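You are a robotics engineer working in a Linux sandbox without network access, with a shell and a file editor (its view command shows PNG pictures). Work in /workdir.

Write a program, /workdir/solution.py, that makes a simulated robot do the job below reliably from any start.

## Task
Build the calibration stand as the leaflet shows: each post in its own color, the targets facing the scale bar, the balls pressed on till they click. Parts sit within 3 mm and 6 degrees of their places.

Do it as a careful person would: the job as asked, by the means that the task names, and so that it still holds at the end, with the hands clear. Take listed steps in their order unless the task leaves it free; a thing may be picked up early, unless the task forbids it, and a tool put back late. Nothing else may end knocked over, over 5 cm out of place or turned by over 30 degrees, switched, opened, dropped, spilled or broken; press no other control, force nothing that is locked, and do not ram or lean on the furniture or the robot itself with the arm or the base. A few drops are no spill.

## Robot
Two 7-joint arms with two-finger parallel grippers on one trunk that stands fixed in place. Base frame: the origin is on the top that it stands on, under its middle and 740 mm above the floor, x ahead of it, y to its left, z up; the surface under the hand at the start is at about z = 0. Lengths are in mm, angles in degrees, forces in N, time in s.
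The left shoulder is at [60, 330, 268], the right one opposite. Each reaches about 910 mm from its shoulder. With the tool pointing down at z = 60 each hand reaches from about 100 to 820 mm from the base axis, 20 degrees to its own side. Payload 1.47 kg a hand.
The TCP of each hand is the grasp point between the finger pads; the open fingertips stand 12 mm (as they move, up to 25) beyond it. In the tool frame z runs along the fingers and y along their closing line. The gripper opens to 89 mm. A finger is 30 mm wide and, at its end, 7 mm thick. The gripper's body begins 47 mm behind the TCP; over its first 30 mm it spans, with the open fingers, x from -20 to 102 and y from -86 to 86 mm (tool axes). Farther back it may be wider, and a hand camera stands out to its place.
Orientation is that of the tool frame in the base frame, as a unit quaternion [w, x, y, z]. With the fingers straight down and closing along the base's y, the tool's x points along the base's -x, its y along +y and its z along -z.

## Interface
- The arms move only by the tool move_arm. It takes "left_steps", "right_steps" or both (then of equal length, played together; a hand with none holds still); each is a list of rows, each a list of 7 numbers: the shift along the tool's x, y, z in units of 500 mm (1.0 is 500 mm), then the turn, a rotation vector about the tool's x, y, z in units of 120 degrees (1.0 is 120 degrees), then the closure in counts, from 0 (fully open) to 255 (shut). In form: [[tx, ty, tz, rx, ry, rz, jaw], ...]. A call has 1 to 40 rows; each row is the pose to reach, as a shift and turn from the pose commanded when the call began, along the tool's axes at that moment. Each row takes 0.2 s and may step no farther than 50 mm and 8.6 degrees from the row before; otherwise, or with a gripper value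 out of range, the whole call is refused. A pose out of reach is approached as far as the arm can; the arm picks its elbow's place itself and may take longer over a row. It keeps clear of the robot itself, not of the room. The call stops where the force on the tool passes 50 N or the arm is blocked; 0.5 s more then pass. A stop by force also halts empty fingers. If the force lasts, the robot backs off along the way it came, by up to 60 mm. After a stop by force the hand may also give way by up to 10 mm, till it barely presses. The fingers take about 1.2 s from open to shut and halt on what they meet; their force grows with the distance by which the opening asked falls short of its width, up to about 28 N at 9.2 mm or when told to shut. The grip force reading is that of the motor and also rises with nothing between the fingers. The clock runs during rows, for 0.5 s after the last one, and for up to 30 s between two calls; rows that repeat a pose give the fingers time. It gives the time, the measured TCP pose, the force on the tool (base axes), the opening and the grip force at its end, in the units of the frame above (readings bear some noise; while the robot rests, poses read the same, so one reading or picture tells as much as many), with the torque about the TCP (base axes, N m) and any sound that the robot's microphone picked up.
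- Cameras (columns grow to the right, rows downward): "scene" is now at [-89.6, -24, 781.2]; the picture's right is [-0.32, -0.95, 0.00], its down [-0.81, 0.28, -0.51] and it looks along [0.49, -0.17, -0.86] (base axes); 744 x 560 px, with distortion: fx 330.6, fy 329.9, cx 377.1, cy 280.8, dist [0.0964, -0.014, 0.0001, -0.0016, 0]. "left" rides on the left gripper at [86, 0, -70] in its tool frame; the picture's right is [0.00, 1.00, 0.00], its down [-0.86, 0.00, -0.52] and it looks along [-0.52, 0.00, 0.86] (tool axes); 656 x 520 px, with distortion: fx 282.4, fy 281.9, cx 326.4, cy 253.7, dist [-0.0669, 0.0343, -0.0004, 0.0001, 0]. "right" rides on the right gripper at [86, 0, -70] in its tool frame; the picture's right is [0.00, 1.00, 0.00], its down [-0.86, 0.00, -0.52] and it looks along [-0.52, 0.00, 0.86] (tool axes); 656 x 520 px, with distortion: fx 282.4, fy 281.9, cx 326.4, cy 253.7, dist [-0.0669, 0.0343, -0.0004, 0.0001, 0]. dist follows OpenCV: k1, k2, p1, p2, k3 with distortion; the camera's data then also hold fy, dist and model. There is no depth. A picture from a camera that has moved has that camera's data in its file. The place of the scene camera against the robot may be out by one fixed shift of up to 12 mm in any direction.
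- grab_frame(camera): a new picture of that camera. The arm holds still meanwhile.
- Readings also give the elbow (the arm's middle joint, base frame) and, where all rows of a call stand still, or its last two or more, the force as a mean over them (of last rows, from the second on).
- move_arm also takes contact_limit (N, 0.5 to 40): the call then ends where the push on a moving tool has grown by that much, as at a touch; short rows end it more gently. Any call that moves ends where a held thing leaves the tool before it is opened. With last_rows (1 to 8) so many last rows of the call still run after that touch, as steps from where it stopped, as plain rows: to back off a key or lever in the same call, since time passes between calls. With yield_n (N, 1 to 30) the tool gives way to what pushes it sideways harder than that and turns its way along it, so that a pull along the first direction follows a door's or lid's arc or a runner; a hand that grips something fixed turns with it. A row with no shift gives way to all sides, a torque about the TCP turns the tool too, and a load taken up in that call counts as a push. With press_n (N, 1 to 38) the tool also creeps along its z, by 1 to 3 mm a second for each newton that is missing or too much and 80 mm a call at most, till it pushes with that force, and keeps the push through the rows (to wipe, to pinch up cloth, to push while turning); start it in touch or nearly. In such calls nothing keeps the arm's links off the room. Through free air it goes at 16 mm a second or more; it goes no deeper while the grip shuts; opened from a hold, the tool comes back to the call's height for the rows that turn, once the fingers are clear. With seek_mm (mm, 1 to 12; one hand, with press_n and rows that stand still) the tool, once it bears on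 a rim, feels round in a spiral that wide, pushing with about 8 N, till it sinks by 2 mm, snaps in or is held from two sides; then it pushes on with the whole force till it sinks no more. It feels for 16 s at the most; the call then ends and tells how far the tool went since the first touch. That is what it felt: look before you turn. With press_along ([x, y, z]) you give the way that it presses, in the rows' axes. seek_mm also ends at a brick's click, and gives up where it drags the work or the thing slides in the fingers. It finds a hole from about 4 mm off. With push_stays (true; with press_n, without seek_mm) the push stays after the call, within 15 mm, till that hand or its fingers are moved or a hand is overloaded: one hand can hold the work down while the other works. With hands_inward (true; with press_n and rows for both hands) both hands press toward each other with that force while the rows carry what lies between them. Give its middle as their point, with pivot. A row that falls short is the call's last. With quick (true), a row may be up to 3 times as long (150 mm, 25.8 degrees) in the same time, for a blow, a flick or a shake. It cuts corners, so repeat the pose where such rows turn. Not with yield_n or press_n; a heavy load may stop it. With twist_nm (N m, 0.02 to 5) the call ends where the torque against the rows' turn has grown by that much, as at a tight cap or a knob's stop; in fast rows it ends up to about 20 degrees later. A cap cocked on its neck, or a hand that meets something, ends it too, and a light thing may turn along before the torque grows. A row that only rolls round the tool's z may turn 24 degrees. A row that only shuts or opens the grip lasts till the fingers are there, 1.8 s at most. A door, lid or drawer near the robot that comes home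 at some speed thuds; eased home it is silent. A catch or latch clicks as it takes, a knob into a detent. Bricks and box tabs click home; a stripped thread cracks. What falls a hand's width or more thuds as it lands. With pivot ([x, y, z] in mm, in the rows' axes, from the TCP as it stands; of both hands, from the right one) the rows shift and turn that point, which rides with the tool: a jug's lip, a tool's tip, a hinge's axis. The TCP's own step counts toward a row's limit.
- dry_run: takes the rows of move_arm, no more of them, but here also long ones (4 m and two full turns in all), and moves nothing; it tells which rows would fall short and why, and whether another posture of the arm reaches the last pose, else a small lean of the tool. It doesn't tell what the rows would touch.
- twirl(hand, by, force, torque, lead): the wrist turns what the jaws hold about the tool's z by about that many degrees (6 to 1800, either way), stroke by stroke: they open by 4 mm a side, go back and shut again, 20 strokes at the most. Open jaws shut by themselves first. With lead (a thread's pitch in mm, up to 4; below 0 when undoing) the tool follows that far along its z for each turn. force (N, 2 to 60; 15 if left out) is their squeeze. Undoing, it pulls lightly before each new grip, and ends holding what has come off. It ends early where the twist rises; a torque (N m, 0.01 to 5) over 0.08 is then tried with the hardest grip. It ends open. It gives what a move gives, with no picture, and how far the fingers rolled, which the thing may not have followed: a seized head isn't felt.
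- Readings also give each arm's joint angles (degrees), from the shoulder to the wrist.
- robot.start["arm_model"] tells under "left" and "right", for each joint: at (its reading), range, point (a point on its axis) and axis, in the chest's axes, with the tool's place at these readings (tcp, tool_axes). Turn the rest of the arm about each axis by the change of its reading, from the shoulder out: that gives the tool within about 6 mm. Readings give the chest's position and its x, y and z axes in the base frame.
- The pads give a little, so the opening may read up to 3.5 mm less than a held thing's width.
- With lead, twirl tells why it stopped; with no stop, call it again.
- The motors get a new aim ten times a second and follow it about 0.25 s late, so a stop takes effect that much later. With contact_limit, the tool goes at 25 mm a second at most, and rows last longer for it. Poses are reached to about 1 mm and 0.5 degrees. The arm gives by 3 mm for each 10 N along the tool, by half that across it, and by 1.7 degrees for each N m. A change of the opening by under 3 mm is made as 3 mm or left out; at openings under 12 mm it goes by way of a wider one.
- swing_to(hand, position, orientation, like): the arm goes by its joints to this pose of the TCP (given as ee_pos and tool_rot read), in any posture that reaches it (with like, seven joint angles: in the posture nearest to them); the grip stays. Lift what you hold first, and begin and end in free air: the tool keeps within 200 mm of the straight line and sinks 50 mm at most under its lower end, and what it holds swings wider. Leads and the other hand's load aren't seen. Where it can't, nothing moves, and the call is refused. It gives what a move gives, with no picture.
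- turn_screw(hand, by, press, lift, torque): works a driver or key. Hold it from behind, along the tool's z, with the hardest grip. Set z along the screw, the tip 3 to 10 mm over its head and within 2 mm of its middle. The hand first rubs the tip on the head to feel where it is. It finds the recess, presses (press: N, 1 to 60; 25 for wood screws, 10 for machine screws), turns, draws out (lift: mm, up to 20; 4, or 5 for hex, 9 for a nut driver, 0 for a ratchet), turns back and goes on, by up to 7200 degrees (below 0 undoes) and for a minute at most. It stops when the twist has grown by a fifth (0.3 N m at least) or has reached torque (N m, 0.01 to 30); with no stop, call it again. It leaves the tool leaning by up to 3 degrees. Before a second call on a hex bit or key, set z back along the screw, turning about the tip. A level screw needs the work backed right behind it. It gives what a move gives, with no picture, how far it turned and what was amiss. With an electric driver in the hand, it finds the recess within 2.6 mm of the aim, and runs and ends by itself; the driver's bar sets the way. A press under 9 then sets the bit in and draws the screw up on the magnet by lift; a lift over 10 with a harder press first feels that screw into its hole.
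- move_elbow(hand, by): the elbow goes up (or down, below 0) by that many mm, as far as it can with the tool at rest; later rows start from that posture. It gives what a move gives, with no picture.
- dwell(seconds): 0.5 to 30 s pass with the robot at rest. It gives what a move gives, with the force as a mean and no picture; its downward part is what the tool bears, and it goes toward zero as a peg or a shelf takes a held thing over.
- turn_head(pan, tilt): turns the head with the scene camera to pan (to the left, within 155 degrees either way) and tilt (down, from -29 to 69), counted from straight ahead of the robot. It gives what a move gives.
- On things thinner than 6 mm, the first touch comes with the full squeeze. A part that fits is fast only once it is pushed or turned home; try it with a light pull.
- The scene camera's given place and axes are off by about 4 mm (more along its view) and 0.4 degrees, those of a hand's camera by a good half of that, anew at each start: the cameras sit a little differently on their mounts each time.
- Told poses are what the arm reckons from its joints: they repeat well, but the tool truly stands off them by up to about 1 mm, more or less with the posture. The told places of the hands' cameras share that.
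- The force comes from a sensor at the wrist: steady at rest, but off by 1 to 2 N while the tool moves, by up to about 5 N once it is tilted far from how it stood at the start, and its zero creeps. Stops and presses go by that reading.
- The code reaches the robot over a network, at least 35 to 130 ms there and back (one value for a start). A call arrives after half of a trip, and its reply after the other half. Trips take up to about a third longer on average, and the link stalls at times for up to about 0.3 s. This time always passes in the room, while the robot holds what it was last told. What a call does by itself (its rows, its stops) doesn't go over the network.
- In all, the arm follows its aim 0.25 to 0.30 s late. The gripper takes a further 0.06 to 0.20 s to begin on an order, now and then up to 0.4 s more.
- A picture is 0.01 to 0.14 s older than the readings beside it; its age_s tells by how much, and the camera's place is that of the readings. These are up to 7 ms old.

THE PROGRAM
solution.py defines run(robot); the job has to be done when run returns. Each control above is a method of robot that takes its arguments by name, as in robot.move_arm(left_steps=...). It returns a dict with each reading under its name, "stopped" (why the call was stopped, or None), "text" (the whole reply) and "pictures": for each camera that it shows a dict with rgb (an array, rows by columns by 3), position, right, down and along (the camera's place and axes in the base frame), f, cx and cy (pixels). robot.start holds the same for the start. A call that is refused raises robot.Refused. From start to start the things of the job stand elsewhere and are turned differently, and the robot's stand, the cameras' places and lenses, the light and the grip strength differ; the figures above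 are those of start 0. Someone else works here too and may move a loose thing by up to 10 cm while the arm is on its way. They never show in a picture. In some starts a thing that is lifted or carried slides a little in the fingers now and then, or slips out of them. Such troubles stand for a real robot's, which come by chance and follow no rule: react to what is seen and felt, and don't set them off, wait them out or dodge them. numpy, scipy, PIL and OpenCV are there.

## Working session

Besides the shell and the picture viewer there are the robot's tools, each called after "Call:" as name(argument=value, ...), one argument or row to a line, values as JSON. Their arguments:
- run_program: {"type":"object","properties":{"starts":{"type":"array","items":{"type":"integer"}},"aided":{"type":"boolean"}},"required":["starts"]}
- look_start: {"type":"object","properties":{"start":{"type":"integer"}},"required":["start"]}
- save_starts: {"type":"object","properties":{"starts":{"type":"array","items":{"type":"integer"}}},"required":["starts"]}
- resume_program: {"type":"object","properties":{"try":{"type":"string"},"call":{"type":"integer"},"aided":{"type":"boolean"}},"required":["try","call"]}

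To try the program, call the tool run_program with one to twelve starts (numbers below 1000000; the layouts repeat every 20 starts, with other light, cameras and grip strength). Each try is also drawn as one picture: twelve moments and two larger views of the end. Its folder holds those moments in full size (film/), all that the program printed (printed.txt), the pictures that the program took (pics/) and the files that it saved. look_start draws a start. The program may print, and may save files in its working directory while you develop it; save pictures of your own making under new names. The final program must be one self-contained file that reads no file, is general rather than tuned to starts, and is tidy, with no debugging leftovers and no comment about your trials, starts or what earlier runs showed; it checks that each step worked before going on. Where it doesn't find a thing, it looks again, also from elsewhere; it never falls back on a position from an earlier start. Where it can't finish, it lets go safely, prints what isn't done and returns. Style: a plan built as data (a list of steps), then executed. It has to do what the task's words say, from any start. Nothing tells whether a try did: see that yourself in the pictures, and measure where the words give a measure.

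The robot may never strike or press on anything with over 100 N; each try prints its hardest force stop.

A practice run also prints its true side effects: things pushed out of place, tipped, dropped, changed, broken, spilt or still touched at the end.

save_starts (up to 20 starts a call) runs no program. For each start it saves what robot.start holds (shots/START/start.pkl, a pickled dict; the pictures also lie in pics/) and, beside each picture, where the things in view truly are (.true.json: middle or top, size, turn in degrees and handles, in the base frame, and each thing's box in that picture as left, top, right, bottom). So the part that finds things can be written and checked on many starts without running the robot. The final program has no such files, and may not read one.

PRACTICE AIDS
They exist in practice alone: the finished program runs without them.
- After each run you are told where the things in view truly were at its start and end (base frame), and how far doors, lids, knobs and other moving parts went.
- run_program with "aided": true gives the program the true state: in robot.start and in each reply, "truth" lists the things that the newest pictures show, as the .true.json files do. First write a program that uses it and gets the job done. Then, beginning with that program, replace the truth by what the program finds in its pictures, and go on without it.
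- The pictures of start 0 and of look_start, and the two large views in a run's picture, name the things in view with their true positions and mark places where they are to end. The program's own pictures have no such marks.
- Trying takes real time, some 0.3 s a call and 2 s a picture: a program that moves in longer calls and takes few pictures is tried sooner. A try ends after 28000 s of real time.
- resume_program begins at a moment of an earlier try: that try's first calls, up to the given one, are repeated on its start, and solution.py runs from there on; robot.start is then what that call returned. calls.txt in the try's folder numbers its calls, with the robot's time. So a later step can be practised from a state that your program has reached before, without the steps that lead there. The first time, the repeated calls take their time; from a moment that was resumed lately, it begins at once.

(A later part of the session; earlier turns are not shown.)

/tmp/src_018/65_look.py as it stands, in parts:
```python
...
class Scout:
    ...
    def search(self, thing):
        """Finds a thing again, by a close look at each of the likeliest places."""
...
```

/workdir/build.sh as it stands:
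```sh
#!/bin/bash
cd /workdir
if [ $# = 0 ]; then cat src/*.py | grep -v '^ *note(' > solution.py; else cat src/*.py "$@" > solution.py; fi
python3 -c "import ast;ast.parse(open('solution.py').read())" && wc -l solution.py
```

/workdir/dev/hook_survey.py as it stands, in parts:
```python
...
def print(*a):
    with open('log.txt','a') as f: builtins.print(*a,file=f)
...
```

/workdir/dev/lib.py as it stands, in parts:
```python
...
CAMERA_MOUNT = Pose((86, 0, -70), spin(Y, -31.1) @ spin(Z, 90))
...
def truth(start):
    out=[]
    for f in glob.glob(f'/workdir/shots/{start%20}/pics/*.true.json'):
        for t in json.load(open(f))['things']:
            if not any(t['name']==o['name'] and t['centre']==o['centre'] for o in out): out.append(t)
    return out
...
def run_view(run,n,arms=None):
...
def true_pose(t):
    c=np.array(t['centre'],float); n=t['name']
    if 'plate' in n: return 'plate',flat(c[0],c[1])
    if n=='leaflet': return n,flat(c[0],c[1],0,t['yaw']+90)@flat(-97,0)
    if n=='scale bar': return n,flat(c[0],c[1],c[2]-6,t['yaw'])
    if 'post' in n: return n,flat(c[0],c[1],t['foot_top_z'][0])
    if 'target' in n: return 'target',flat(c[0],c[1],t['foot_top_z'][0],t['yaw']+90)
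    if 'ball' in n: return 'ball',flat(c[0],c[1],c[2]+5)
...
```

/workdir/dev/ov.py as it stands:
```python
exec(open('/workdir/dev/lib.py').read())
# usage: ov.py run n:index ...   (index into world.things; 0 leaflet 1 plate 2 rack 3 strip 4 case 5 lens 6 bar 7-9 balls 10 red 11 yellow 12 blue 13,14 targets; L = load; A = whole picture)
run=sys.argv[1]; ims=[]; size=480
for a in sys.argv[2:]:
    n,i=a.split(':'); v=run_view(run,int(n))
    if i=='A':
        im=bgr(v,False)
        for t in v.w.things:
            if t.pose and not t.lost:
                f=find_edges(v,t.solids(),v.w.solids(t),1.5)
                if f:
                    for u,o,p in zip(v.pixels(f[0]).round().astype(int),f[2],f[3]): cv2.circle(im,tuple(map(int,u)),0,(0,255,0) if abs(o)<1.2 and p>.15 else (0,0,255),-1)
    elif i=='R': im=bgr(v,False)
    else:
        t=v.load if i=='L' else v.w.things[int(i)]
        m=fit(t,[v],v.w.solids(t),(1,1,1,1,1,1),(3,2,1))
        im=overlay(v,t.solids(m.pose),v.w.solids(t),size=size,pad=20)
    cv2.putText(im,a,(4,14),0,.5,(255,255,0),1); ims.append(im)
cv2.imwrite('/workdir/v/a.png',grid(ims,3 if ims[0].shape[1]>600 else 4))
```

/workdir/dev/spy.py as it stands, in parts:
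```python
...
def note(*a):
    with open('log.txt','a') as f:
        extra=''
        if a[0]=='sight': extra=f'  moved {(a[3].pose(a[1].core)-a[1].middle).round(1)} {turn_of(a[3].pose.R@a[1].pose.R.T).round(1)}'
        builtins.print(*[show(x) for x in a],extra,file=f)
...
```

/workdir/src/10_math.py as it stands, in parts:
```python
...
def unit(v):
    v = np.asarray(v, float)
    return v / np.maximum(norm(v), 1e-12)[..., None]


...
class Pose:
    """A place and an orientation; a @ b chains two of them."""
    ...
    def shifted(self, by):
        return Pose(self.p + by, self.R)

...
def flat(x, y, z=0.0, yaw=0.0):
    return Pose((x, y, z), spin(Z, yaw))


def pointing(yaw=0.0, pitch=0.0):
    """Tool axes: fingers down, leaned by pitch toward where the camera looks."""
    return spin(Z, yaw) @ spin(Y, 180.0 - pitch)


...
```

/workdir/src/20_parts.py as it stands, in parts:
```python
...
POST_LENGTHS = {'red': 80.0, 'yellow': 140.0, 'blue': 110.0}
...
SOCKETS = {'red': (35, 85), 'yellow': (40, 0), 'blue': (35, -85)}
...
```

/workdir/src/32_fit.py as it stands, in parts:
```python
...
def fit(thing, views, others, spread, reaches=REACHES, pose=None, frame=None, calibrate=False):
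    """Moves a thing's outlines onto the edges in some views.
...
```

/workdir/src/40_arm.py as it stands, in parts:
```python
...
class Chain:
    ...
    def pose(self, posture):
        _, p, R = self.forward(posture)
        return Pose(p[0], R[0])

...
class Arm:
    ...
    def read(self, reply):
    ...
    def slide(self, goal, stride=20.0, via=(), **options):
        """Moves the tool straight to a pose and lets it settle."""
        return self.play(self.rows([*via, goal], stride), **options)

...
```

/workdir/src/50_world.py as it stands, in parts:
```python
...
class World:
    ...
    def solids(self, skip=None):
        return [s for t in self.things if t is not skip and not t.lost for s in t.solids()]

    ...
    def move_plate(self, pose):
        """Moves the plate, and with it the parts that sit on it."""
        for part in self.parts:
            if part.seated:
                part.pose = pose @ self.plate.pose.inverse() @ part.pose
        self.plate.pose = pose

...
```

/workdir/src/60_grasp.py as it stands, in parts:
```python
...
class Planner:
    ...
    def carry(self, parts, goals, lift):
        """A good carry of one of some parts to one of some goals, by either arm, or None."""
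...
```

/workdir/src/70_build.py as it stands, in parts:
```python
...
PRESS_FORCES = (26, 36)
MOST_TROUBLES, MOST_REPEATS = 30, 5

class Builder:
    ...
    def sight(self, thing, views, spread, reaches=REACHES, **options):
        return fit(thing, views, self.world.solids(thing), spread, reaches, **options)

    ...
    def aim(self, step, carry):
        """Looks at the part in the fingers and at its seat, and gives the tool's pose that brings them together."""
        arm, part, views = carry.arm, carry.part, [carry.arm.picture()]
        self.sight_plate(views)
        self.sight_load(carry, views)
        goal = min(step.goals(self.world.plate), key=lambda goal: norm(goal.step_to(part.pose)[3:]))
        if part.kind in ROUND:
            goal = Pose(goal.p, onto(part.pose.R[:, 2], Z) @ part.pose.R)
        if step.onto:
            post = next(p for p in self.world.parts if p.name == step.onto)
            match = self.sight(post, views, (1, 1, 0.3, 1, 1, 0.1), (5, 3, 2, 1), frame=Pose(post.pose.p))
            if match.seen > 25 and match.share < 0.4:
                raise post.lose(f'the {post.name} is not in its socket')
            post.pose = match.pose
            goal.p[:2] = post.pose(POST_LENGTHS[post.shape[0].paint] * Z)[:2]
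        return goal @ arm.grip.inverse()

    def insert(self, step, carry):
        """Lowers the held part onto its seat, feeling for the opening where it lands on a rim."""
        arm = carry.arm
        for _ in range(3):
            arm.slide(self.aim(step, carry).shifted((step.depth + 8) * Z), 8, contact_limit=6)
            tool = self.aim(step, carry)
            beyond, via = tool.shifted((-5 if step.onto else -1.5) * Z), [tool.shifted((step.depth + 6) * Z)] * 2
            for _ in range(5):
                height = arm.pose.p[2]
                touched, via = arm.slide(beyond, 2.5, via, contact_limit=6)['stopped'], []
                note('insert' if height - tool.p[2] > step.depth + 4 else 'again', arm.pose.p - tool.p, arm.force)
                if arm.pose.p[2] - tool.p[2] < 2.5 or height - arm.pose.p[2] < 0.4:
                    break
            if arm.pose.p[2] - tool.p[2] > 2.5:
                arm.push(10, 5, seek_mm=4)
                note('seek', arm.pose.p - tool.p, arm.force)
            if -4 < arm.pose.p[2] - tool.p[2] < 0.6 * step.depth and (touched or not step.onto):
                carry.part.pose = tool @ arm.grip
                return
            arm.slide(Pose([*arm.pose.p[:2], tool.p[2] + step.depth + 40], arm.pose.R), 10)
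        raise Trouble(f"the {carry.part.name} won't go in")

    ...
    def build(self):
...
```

```bash
cd /workdir && export OMP_NUM_THREADS=1 OPENBLAS_NUM_THREADS=1 && cat > dev/post_test.py <<'EOF'
exec(open('/workdir/dev/lib.py').read())
import re
rows=[]
for d in sorted(glob.glob(sys.argv[1])):
    run=d.split('/')[-1]; st=int(run.split('start')[1])
    try: L=open(d+'/log.txt').read().split('\n')
    except OSError: continue
    T=[true_pose(t)[1] for t in truth(st) if 'plate' in t['name']][0]; colour=None
    for i,l in enumerate(L):
        if l.startswith('carry'): colour=re.search(r'pressed on the (\w+)',l); colour=colour and colour.group(1); last=None
        m=colour and re.match(r'sight %s post #(\d+) \[([^\]]*)\] z\[([^\]]*)\]'%colour,l)
        if m: last=m
        if colour and l.startswith('insert') and last:
            n=int(last.group(1)); v=run_view(run,n); post=next(p for p in v.w.parts if p.name==colour+' post'); H=POST_LENGTHS[colour]
            v.w.move_plate(fit(v.w.plate,[v],v.w.solids(v.w.plate),(3,3,.3,.05,.05,.7),(4,2.5,1.5,1)).pose)
            true=T@flat(*SOCKETS[colour],18); seat=v.w.plate.pose@flat(*SOCKETS[colour],18)
            a=unit((true.p-v.pose.p)*[1,1,0]); B=np.array([a,np.cross(Z,a)]); S=v.w.solids(post)
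            old=fit(post,[v],S,(1,1,.3,1,1,.1),(5,3,2,1),frame=Pose(post.pose.p))
            free=fit(post,[v],S,(1,1,.3,1,1,.1),(5,3,2,1),seat,Pose(seat.p))
            up=fit(post,[v],S,(.7,.7,.3,.1,.1,.1),(5,3,2,1),seat,Pose(seat.p))
            ins=float(re.findall(r'-?[\d.]+',l.split(']')[0])[2])
            r=np.r_[B@(seat.p-true.p),B@(old.pose(H*Z)-true.p),B@(free.pose(H*Z)-true.p),B@(up.pose(H*Z)-true.p),np.degrees(B@free.pose.R[:,2]),up.share,old.share,ins]
            rows.append(r); 
            if ins>3 or np.abs(r[:8]).max()>2.2: print(run,n,colour[:3],r.round(1))
            colour=None
rows=np.array(rows); print(len(rows),'seat, old, free, upright (along, across); tilt; shares'); print(rows.mean(0)); print(rows.std(0)); print(np.abs(rows).max(0),rows[:,10].min())
EOF
python3 dev/post_test.py 'runs/0[12][06789]_*' 2>&1 | tail -40
```

```text
010_start23 321 yel [-0.8  0.5 -2.6  0.6 -2.6  0.3 -1.3  0.3 -0.6  0.   1.   0.9  1.2]
010_start27 282 blu [-0.7  0.2 -2.3 -0.1 -0.6  0.1 -0.4  0.3  0.1 -0.3  1.   0.9  0.9]
010_start29 333 yel [-0.8 -0.2 -2.4 -0.1 -1.1 -0.1 -0.9 -0.2 -0.1  0.2  1.   1.   0.6]
016_start48 336 yel [-1.4 -0.4 -1.1 -0.5 -1.2 -0.5 -1.2 -0.5  0.   0.   1.   1.  10.6]
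016_start52 327 yel [-0.6 -0.8 -2.7 -0.4 -1.4 -0.4 -1.1 -0.4 -0.1 -0.   1.   1.   1.5]
016_start69 267 blu [-1.5 -0.2 -2.7  0.3 -1.6  0.3 -1.5  0.1  0.   0.4  1.   1.   0.9]
016_start77 319 yel [ 0.3 -0.8 -2.9 -0.9 -1.2 -0.9 -0.5 -1.  -0.5  0.1  1.   1.   0.9]
017_start58 337 yel [-0.1  0.2 -2.8  0.2 -1.1  0.1 -0.8  0.1 -0.3  0.2  1.   1.   9.8]
018_start54 337 yel [-1.2  0.2 -2.2 -0.  -1.5 -0.  -1.2 -0.1 -0.   0.   1.   1.  13.2]
018_start62 423 yel [ 0.3  0.9 -2.5  0.8 -0.6  0.9 -0.3  0.8 -0.3  0.1  1.   1.  10. ]
018_start70 448 yel [-0.   0.7 -2.7  0.8 -0.9  0.8 -0.3  0.8 -0.3 -0.   1.   1.   0.9]
020_start80 306 yel [-0.   0.2 -2.5 -0.  -0.6 -0.1 -0.2  0.1 -0.1 -0.2  1.   1.   1.5]
020_start82 514 blu [-0.3 -0.7 -1.3 -0.4 -2.3 -0.6 -0.5 -0.4 -0.7 -0.   0.7  0.7  1.1]
020_start84 326 yel [ 0.3  0.1 -2.4  0.2 -1.2  0.2 -0.3  0.1 -0.4  0.1  1.   1.   0.8]
020_start86 381 yel [ 1.1  0.3 -2.6  0.5 -0.8  0.6  0.5  0.5 -0.6  0.1  1.   1.   9.2]
020_start87 307 yel [ 0.   0.1 -2.7 -0.2 -2.6 -0.2 -0.4  0.  -0.8 -0.3  0.9  0.9 10. ]
020_start87 364 yel [-0.8 -0.2 -4.5 -0.5 -1.3 -0.4 -0.9 -0.3 -0.1 -0.2  1.   1.  10. ]
020_start91 340 yel [ 0.4  0.3 -0.   0.1  0.   0.1  0.1  0.1 -0.1 -0.   1.   1.  10. ]
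151 seat, old, free, upright (along, across); tilt; shares
[-0.18  0.06 -1.02 -0.01 -0.61 -0.01 -0.37  0.03 -0.12 -0.08  0.95  0.94  1.61]
[0.54 0.51 0.88 0.53 0.64 0.52 0.53 0.52 0.2  0.26 0.07 0.07 2.11]
[ 1.82  1.81  4.49  1.71  2.65  1.72  1.94  1.76  0.82  0.79  1.    1.   13.23] 0.6086956521739131
```

```bash
cd /workdir && export OMP_NUM_THREADS=1 OPENBLAS_NUM_THREADS=1 && grep -n "^carry\|^detour\|^shove\|^TROUBLE\|^found blue\|^sight blue\|STOP\|^insert\|^seek\|thud" runs/020_start82/log.txt | sed -n '/blue post in its/,/red post in its/p' | cut -d: -f2- | sed 's/ yaw[-0-9.]*//g; s/the force on the tool changed by as much as was asked/touch/; s/  */ /g' | cut -c1-175
```

```text
carry blue post in its socket left [330.1 214.5 97.9] z[ 0. -0. -1.] [ 309.2 -185.2 107.1] z[ 0. -0. -1.] 0.4 
sight blue post #210 [329.6 214.9 8.9] z[-0. 0. 1.] seen 112 share 0.89 moved [-0.5 0.4 0. ] [ 0. -0. 0.]
sight blue post #215 [329.7 215.7 8.9] z[-0. 0. 1.] seen 79 share 0.85 moved [ 0.1 1. -0. ] [-0.2 0. -0. ]
 [221] t400 swing l [371.6, -20.7, 285.3] F [-1.1, -1.2, 0.4] op 0.0 off14 STOP: stopped : the held thing left the tool heard: thud, thud 
TROUBLE the blue post slipped out of the fingers 
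found blue post [350.7 47.6 6.7] z[-0.97 -0.26 -0. ] seen 222 share 0.93 
carry blue post in its socket left [308.1 36.3 31. ] z[ 0.55 0.15 -0.82] [ 330.7 -173.7 62.2] z[-0.72 -0.39 -0.57] 17.2 
sight blue post #244 [351.4 46.8 6.7] z[-0.97 -0.26 -0. ] seen 139 share 0.91 moved [ 0.6 -0.7 -0. ] [-0. 0. -0.1]
 [247] t450 move_ l {'contact_limit': 8} [308.8, 34.5, 34.2] F [-0.6, 0.3, 1.2] op 22.1 STOP: row 12 : touch 
TROUBLE the fingers met something above the blue post 
found blue post [351. 46.9 6.9] z[-0.97 -0.26 -0. ] seen 267 share 0.93 
carry blue post in its socket left [308.4 35.6 31. ] z[ 0.55 0.15 -0.82] [ 330.2 -173.2 62.2] z[-0.71 -0.41 -0.57] 19.8 
sight blue post #267 [350.8 46.8 6.6] z[-0.97 -0.25 0. ] seen 186 share 0.91 moved [-0.2 0. -0.2] [-0. 0.1 -0.1]
 [270] t491 move_ l {'contact_limit': 8} [308.4, 35.1, 34.5] F [-0.5, 0.2, 1.3] op 22.3 STOP: row 11 : touch 
TROUBLE the fingers met something above the blue post 
found blue post [350.4 46.8 6.7] z[-0.97 -0.25 0. ] seen 258 share 0.96 
carry red post in its socket left [329.8 154.6 68. ] z[ 0. -0. -1.] [309.3 -15.3 76.8] z[ 0. -0. -1.] 0.3 
carry blue post in its socket left [470.9 161.2 31. ] z[ 0.5 0.29 -0.82] [ 334.1 -182.7 102.3] z[-0.82 -0.07 -0.57] 10.3 
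sight blue post #351 [544.2 204.1 6. ] z[-0.86 -0.5 0. ] seen 142 share 0.99 moved [ 0.6 0.6 -0.1] [-0. 0. -0.]
sight blue post #356 [543.8 203.5 5.9] z[-0.87 -0.5 0. ] seen 145 share 1.00 moved [-0.6 -0.3 -0.1] [ 0. -0. -0.4]
 [357] t647 move_ l [471.6, 161.7, 72.8] F [-0.5, -0.5, 0.3] op 0.0 STOP: row 6 : the held thing left the tool 
TROUBLE the blue post slipped out of the fingers 
found blue post [542.8 201.7 6.8] z[-0.87 -0.5 0. ] seen 276 share 0.99 
carry blue post in its socket left [470. 159.6 31. ] z[ 0.5 0.29 -0.82] [ 333.3 -182.3 102.3] z[-0.81 -0.09 -0.57] 10.3 
sight blue post #377 [542.3 201.3 6.6] z[-0.87 -0.5 0. ] seen 156 share 1.00 moved [-0.6 -0.3 -0.2] [-0.1 0.1 -0.1]
TROUBLE the fingers missed the blue post 
found blue post [531.5 240. 6.7] z[-0.97 0.23 0. ] seen 274 share 0.98 
carry blue post in its socket right [449.6 259.4 31. ] z[ 0.56 -0.13 -0.82] [ 330.3 -197.1 102.4] z[-0.71 0.41 -0.58] 9.8 
sight blue post #405 [531.3 241.6 6.8] z[-0.97 0.23 0. ] seen 136 share 1.00 moved [-0.2 1.6 0. ] [-0. -0. -0.]
sight blue post #410 [531.3 241.7 6.6] z[-0.97 0.23 0. ] seen 143 share 0.98 moved [ 0. 0.1 -0.1] [0. 0. 0.]
 [413] t751 swing r [448.7, 261.4, 217.3] F [-0.6, -1.0, 0.0] op 0.0 off1 STOP: stopped : the held thing left the tool heard: thud 
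TROUBLE the blue post slipped out of the fingers 
found blue post [525.2 244.9 6.8] z[-0.98 0.22 0. ] seen 270 share 0.98 
carry blue post in its socket right [443. 263.2 31. ] z[ 0.56 -0.12 -0.82] [ 330.3 -197.1 102.4] z[-0.71 0.41 -0.58] 9.8 
sight blue post #439 [524.7 246.5 6.8] z[-0.98 0.22 0. ] seen 136 share 1.00 moved [-0.4 1.6 0. ] [-0. -0. 0.]
sight blue post #444 [525. 246.6 6.7] z[-0.98 0.22 0. ] seen 144 share 0.99 moved [ 0.3 0.3 -0.1] [ 0. 0. -0.3]
sight blue post #458 [ 309.6 -186. 90. ] z[-0. 0.01 1. ] seen 153 share 0.84 moved [ 0.6 -0.2 -0.1] [-0.3 -0. -0. ]
sight blue post #460 [ 310.8 -185.3 48.2] z[ 0. -0. 1.] seen 141 share 0.85 moved [ 0.4 -0.2 -0.1] [ 0.2 0.1 -0. ]
insert [ 0.96 -0.36 -0.69] [0.6 1. 1.3] 
sight blue post #464 [ 312.7 -187.1 16.9] z[ 0.04 -0.02 1. ] seen 115 share 0.63 moved [ 5.4 -4.3 -1.6] [ 1. 2. -0.]
TROUBLE the blue post doesn't seem to sit right 
found blue post [ 309.6 -183. 18. ] z[-0. -0. 1.] seen 117 share 0.82 
carry ball pressed on the red post right [403.3 -76.3 39.8] z[-0. 0. -1.] [309.7 -14.3 128.5] z[-0. -0. -1.] 0.2 
 [491] t882 move_ r {'contact_limit': 6} [311.7, -13.4, 129.6] F [-0.1, -0.2, 0.9] op 36.4 STOP: row 12 : touch 
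insert [1.22 1.28 1.23] [-0.1 -0.2 0.9] 
carry ball pressed on the blue post right [ 312. -420.1 48.9] z[-0. -0. -1.] [ 310.6 -184.7 158.2] z[ 0. 0. -1.] 1.2 
sight blue post #512 [ 310.5 -183.8 17.7] z[ 0.01 -0. 1. ] seen 50 share 0.96 moved [ 0.6 -0.9 0. ] [0.2 0.4 0. ]
sight blue post #514 [ 310.1 -184.4 17.7] z[ 0.01 -0.01 1. ] seen 67 share 0.72 moved [ 0.4 -0.6 0. ] [0.2 0.3 0. ]
 [515] t918 move_ r {'contact_limit': 6} [313.0, -185.6, 159.1] F [0.2, -0.2, 0.5] op 37.2 STOP: row 11 : touch 
insert [1.16 0.06 1.14] [ 0.2 -0.2 0.5] 
carry ball pressed on the yellow post right [ 242. -439.3 39.6] z[-0.18 0.1 -0.98] [317.7 -98.5 188. ] z[-0.21 -0.03 -0.98] 2.6 
 [542] t960 move_ r {'contact_limit': 6} [319.3, -98.3, 189.1] F [0.3, 0.3, 0.2] op 37.6 STOP: row 11 : touch 
insert [0.35 0.37 1.35] [0.3 0.3 0.2] 
```

```bash
cd /workdir && export OMP_NUM_THREADS=1 OPENBLAS_NUM_THREADS=1 && grep "^carry\|^detour\|^shove\|^TROUBLE\|^found\|^sight blue\|STOP\|^insert\|^seek\|thud" runs/020_start82/log.txt | sed -n '/carry red post in its/,/carry blue post in its/p' | sed 's/ yaw[-0-9.]*//g; s/the force on the tool changed by as much as was asked/touch/; s/  */ /g' | cut -c1-175; python3 dev/ov.py 020_start82 244:A 267:A 356:A 377:A 410:A 464:A
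```

```text
carry red post in its socket left [329.8 154.6 68. ] z[ 0. -0. -1.] [309.3 -15.3 76.8] z[ 0. -0. -1.] 0.3 
 [304] t549 move_ l {'contact_limit': 6} [311.4, -16.2, 77.6] F [0.2, -0.4, 1.0] op 13.9 STOP: row 15 : touch 
insert [0.62 0.06 0.25] [ 0.2 -0.4 1. ] 
detour blue post right [329.1 41.2 26.7] z[ 0. 0. -1.] [524.2 194. 26.9] z[ 0. 0. -1.] blu11 
sight blue post #315 [351. 48.6 6.7] z[-0.97 -0.26 0. ] seen 139 share 0.96 moved [ 0.7 1.8 -0.1] [ 0. -0. 0.]
sight blue post #320 [351.1 48.7 6.7] z[-0.97 -0.25 0. ] seen 113 share 0.94 moved [ 0. 0.3 -0.1] [ 0. -0. -0.3]
sight blue post #329 [543.3 205.6 7. ] z[-0.87 -0.5 -0. ] seen 143 share 1.00 moved [ 0.2 0.4 -0. ] [ 0. -0. 0.]
found blue post [543.6 203.5 6.1] z[-0.86 -0.5 0. ] seen 272 share 0.99 
carry blue post in its socket left [470.9 161.2 31. ] z[ 0.5 0.29 -0.82] [ 334.1 -182.7 102.3] z[-0.82 -0.07 -0.57] 10.3 
```

View /workdir/v/a.png

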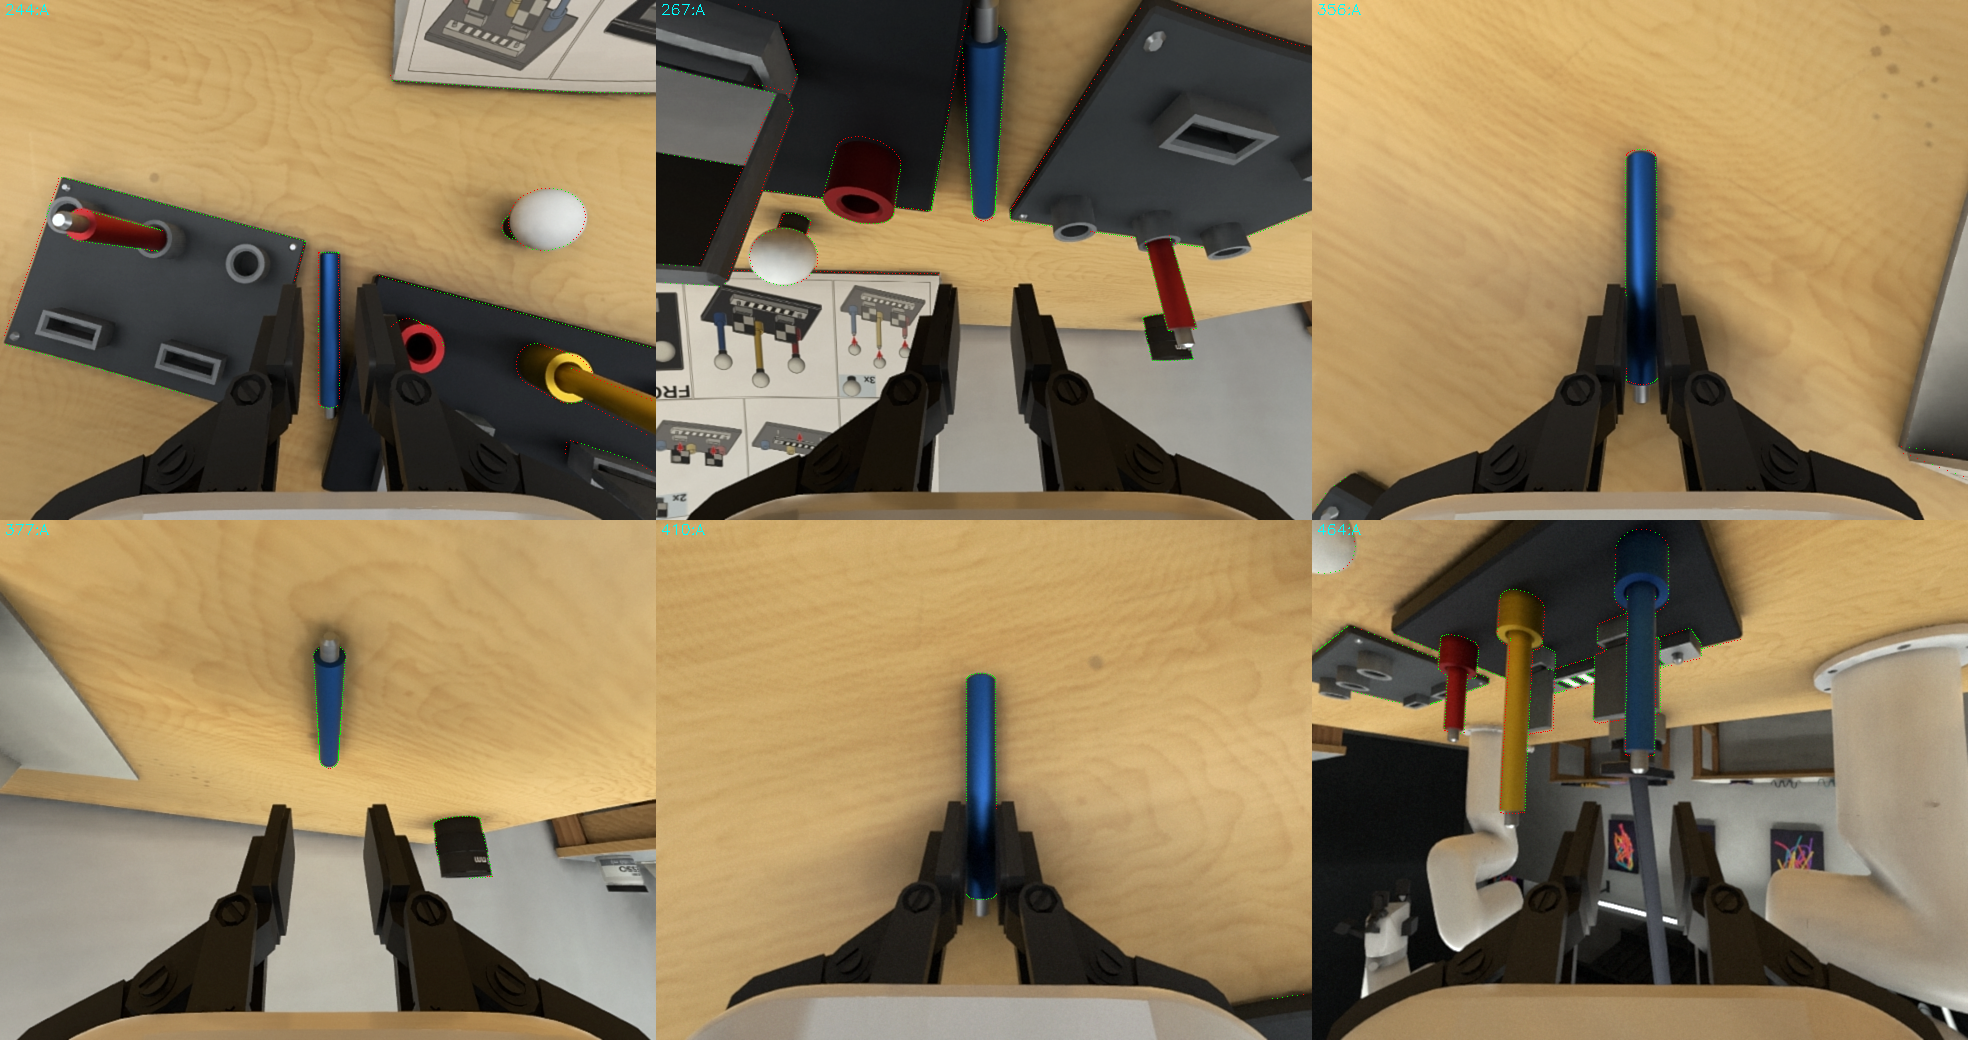

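```bash
cd /workdir && python3 - <<'EOF'
import glob,re,collections,numpy as np
C=collections.defaultdict(lambda:collections.Counter()); ex=collections.defaultdict(list)
for d in sorted(glob.glob('runs/0[12]*')):
    try: L=[l for l in open(d+'/log.txt')]
    except OSError: continue
    idx=[i for i,l in enumerate(L) if l.startswith(('carry','detour'))]+[len(L)]
    for a,b in zip(idx,idx[1:]):
        l=L[a]; kind=next(k for k in('bar on','ball','target','post','bar') if k in l.split('[')[0])
        m=re.search(r'\[([^\]]*)\] z\[([^\]]*)\]',l); p=np.array(m.group(1).split(),float); z=np.array(m.group(2).split(),float)
        lean=np.degrees(np.arccos(np.clip(-z[2],-1,1)))
        key=(kind[:3],'low' if p[2]<(45 if kind in('post','target') else 0) else '', 'lean' if lean>20 else '')
        t=next((x for x in L[a:b] if x.startswith('TROUBLE')),'ok')
        t='slip' if 'slipped' in t or 'turned in' in t else 'miss' if 'missed' in t else 'met' if 'met some' in t else 'moved' if 'where it was' in t else 'ok' if t=='ok' else 'other'
        C[key][t]+=1
        if key==('pos','low','lean'): ex[key].append((d[5:8]+d[14:],t,round(lean),p[2]))
for k in sorted(C): print(k,dict(C[k]))
print(ex[('pos','low','lean')])
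EOF
```

```text
('bal', '', '') {'ok': 181, 'moved': 8, 'miss': 3, 'other': 9, 'slip': 2}
('bal', '', 'lean') {'ok': 21, 'other': 6, 'moved': 2}
('bar', '', '') {'ok': 61, 'miss': 3, 'other': 6, 'slip': 8}
('bar', '', 'lean') {'ok': 10, 'miss': 3, 'moved': 6, 'slip': 4, 'other': 4}
('pos', '', '') {'ok': 197, 'slip': 5, 'moved': 7, 'other': 10}
('pos', '', 'lean') {'ok': 1}
('pos', 'low', '') {'ok': 2}
('pos', 'low', 'lean') {'ok': 3, 'met': 3, 'other': 2, 'slip': 2, 'miss': 1}
('tar', '', '') {'ok': 126, 'slip': 9, 'other': 3, 'moved': 2}
('tar', '', 'lean') {'slip': 1, 'other': 2, 'ok': 5}
('tar', 'low', '') {'slip': 1}
('tar', 'low', 'lean') {'other': 3, 'ok': 4, 'slip': 1}
[('01029', 'ok', 45, np.float64(30.3)), ('01854', 'ok', 35, np.float64(31.0)), ('01855', 'met', 45, np.float64(30.3)), ('01855', 'other', 45, np.float64(30.3)), ('01862', 'ok', 45, np.float64(30.3)), ('02082', 'met', 35, np.float64(31.0)), ('02082', 'met', 35, np.float64(31.0)), ('02082', 'slip', 35, np.float64(31.0)), ('02082', 'miss', 35, np.float64(31.0)), ('02082', 'slip', 35, np.float64(31.0)), ('02082', 'other', 35, np.float64(31.0))]
```

```bash
cd /workdir && python3 - <<'EOF'
def sub(p,a,b):
    s=open(p).read(); assert s.count(a)==1,(p,a); open(p,'w').write(s.replace(a,b))
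p='src/70_build.py'
sub(p,"""            match = self.sight(post, views, (1, 1, 0.3, 1, 1, 0.1), (5, 3, 2, 1), frame=Pose(post.pose.p))
""","""            post.pose = self.world.plate.pose @ post.seated.seat
            match = self.sight(post, views, (0.7, 0.7, 0.3, 0.2, 0.2, 0.1), (5, 3, 2, 1), frame=post.pose)
""")
sub(p,'''        """Lowers the held part onto its seat, feeling for the opening where it lands on a rim."""
        arm = carry.arm
        for _ in range(3):
            arm.slide(self.aim(step, carry).shifted((step.depth + 8) * Z), 8, contact_limit=6)
            tool = self.aim(step, carry)
''','''        """Lowers the held part onto its seat, feeling for the opening where it lands on a rim.

        One picture tells least about how far off a thing is, so later attempts aim a little farther and nearer.
        """
        arm = carry.arm
        for farther in (0, 2.2, -2.2):
            arm.slide(self.aim(step, carry).shifted((step.depth + 8) * Z), 8, contact_limit=6)
            tool = self.aim(step, carry).shifted(farther * unit(np.cross(Z, arm.pose.R[:, 1])))
''')
sub(p,"MOST_TROUBLES, MOST_REPEATS = 30, 5","MOST_TROUBLES, MOST_REPEATS = 40, 7")
EOF
python3 - <<'EOF'
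exec(open('/workdir/dev/lib.py').read())
R=pointing(0,0); print(R[:,0],R[:,1],np.cross(Z,R[:,1]), (R@CAMERA_MOUNT.R)[:,2])
EOF
grep -h "^seek" -B4 runs/0[12][06789]_*/log.txt | grep -c "op 3[67]"; for f in runs/0[12][06789]_*/log.txt; do grep -A1 "seek_mm.*op 3[5-8]" $f | grep "^seek" | sed "s|^|${f:5:11} |"; done | cut -c1-70 | grep -v "015"
```

```text
[-1.  0. -0.] [0. 1. 0.] [-1.  0.  0.] [ 0.52  0.   -0.86]
24
016_start48 seek [ 1.14 -1.56 10.43] [-0.4 -0.2  7. ] 
017_start58 seek [0.51 1.17 9.46] [0.6 0.7 8.2] 
018_start54 seek [-0.08  1.19 13.23] [-0.5  0.1  6.5] 
018_start62 seek [ 1.36 -0.85 10.14] [-0.3 -0.1  8.4] 
020_start86 seek [ 0.12 -2.64  9.24] [-0.4  0.6  8.5] 
020_start86 seek [ 0.03 -0.62  8.98] [-0.6  0.2  6.8] 
020_start86 seek [ 0.54 -0.47  9.18] [-0.7  0.4  8.8] 
020_start87 seek [ 0.34 -0.33  9.88] [-0.2 -0.7  8. ] 
020_start87 seek [-0.2   0.22  9.74] [-0.1  0.   8. ] 
020_start87 seek [0.51 0.02 9.74] [ 0.1 -0.3  8. ] 
020_start87 seek [0.87 0.46 9.88] [ 0.3 -0.4  8.6] 
020_start91 seek [2.02 1.43 1.57] [-0.6 -0.1  1.5] 
```

```bash
cd /workdir && sed -i 's/farther \* unit(np.cross(Z, arm.pose.R\[:, 1\]))/farther * unit(np.cross(arm.pose.R[:, 1], Z))/' src/70_build.py && grep -n "farther" src/70_build.py && ./build.sh dev/spy.py
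```

```text
159:        One picture tells least about how far off a thing is, so later attempts aim a little farther and nearer.
162:        for farther in (0, 2.2, -2.2):
164:            tool = self.aim(step, carry).shifted(farther * unit(np.cross(arm.pose.R[:, 1], Z)))
2203 solution.py
```

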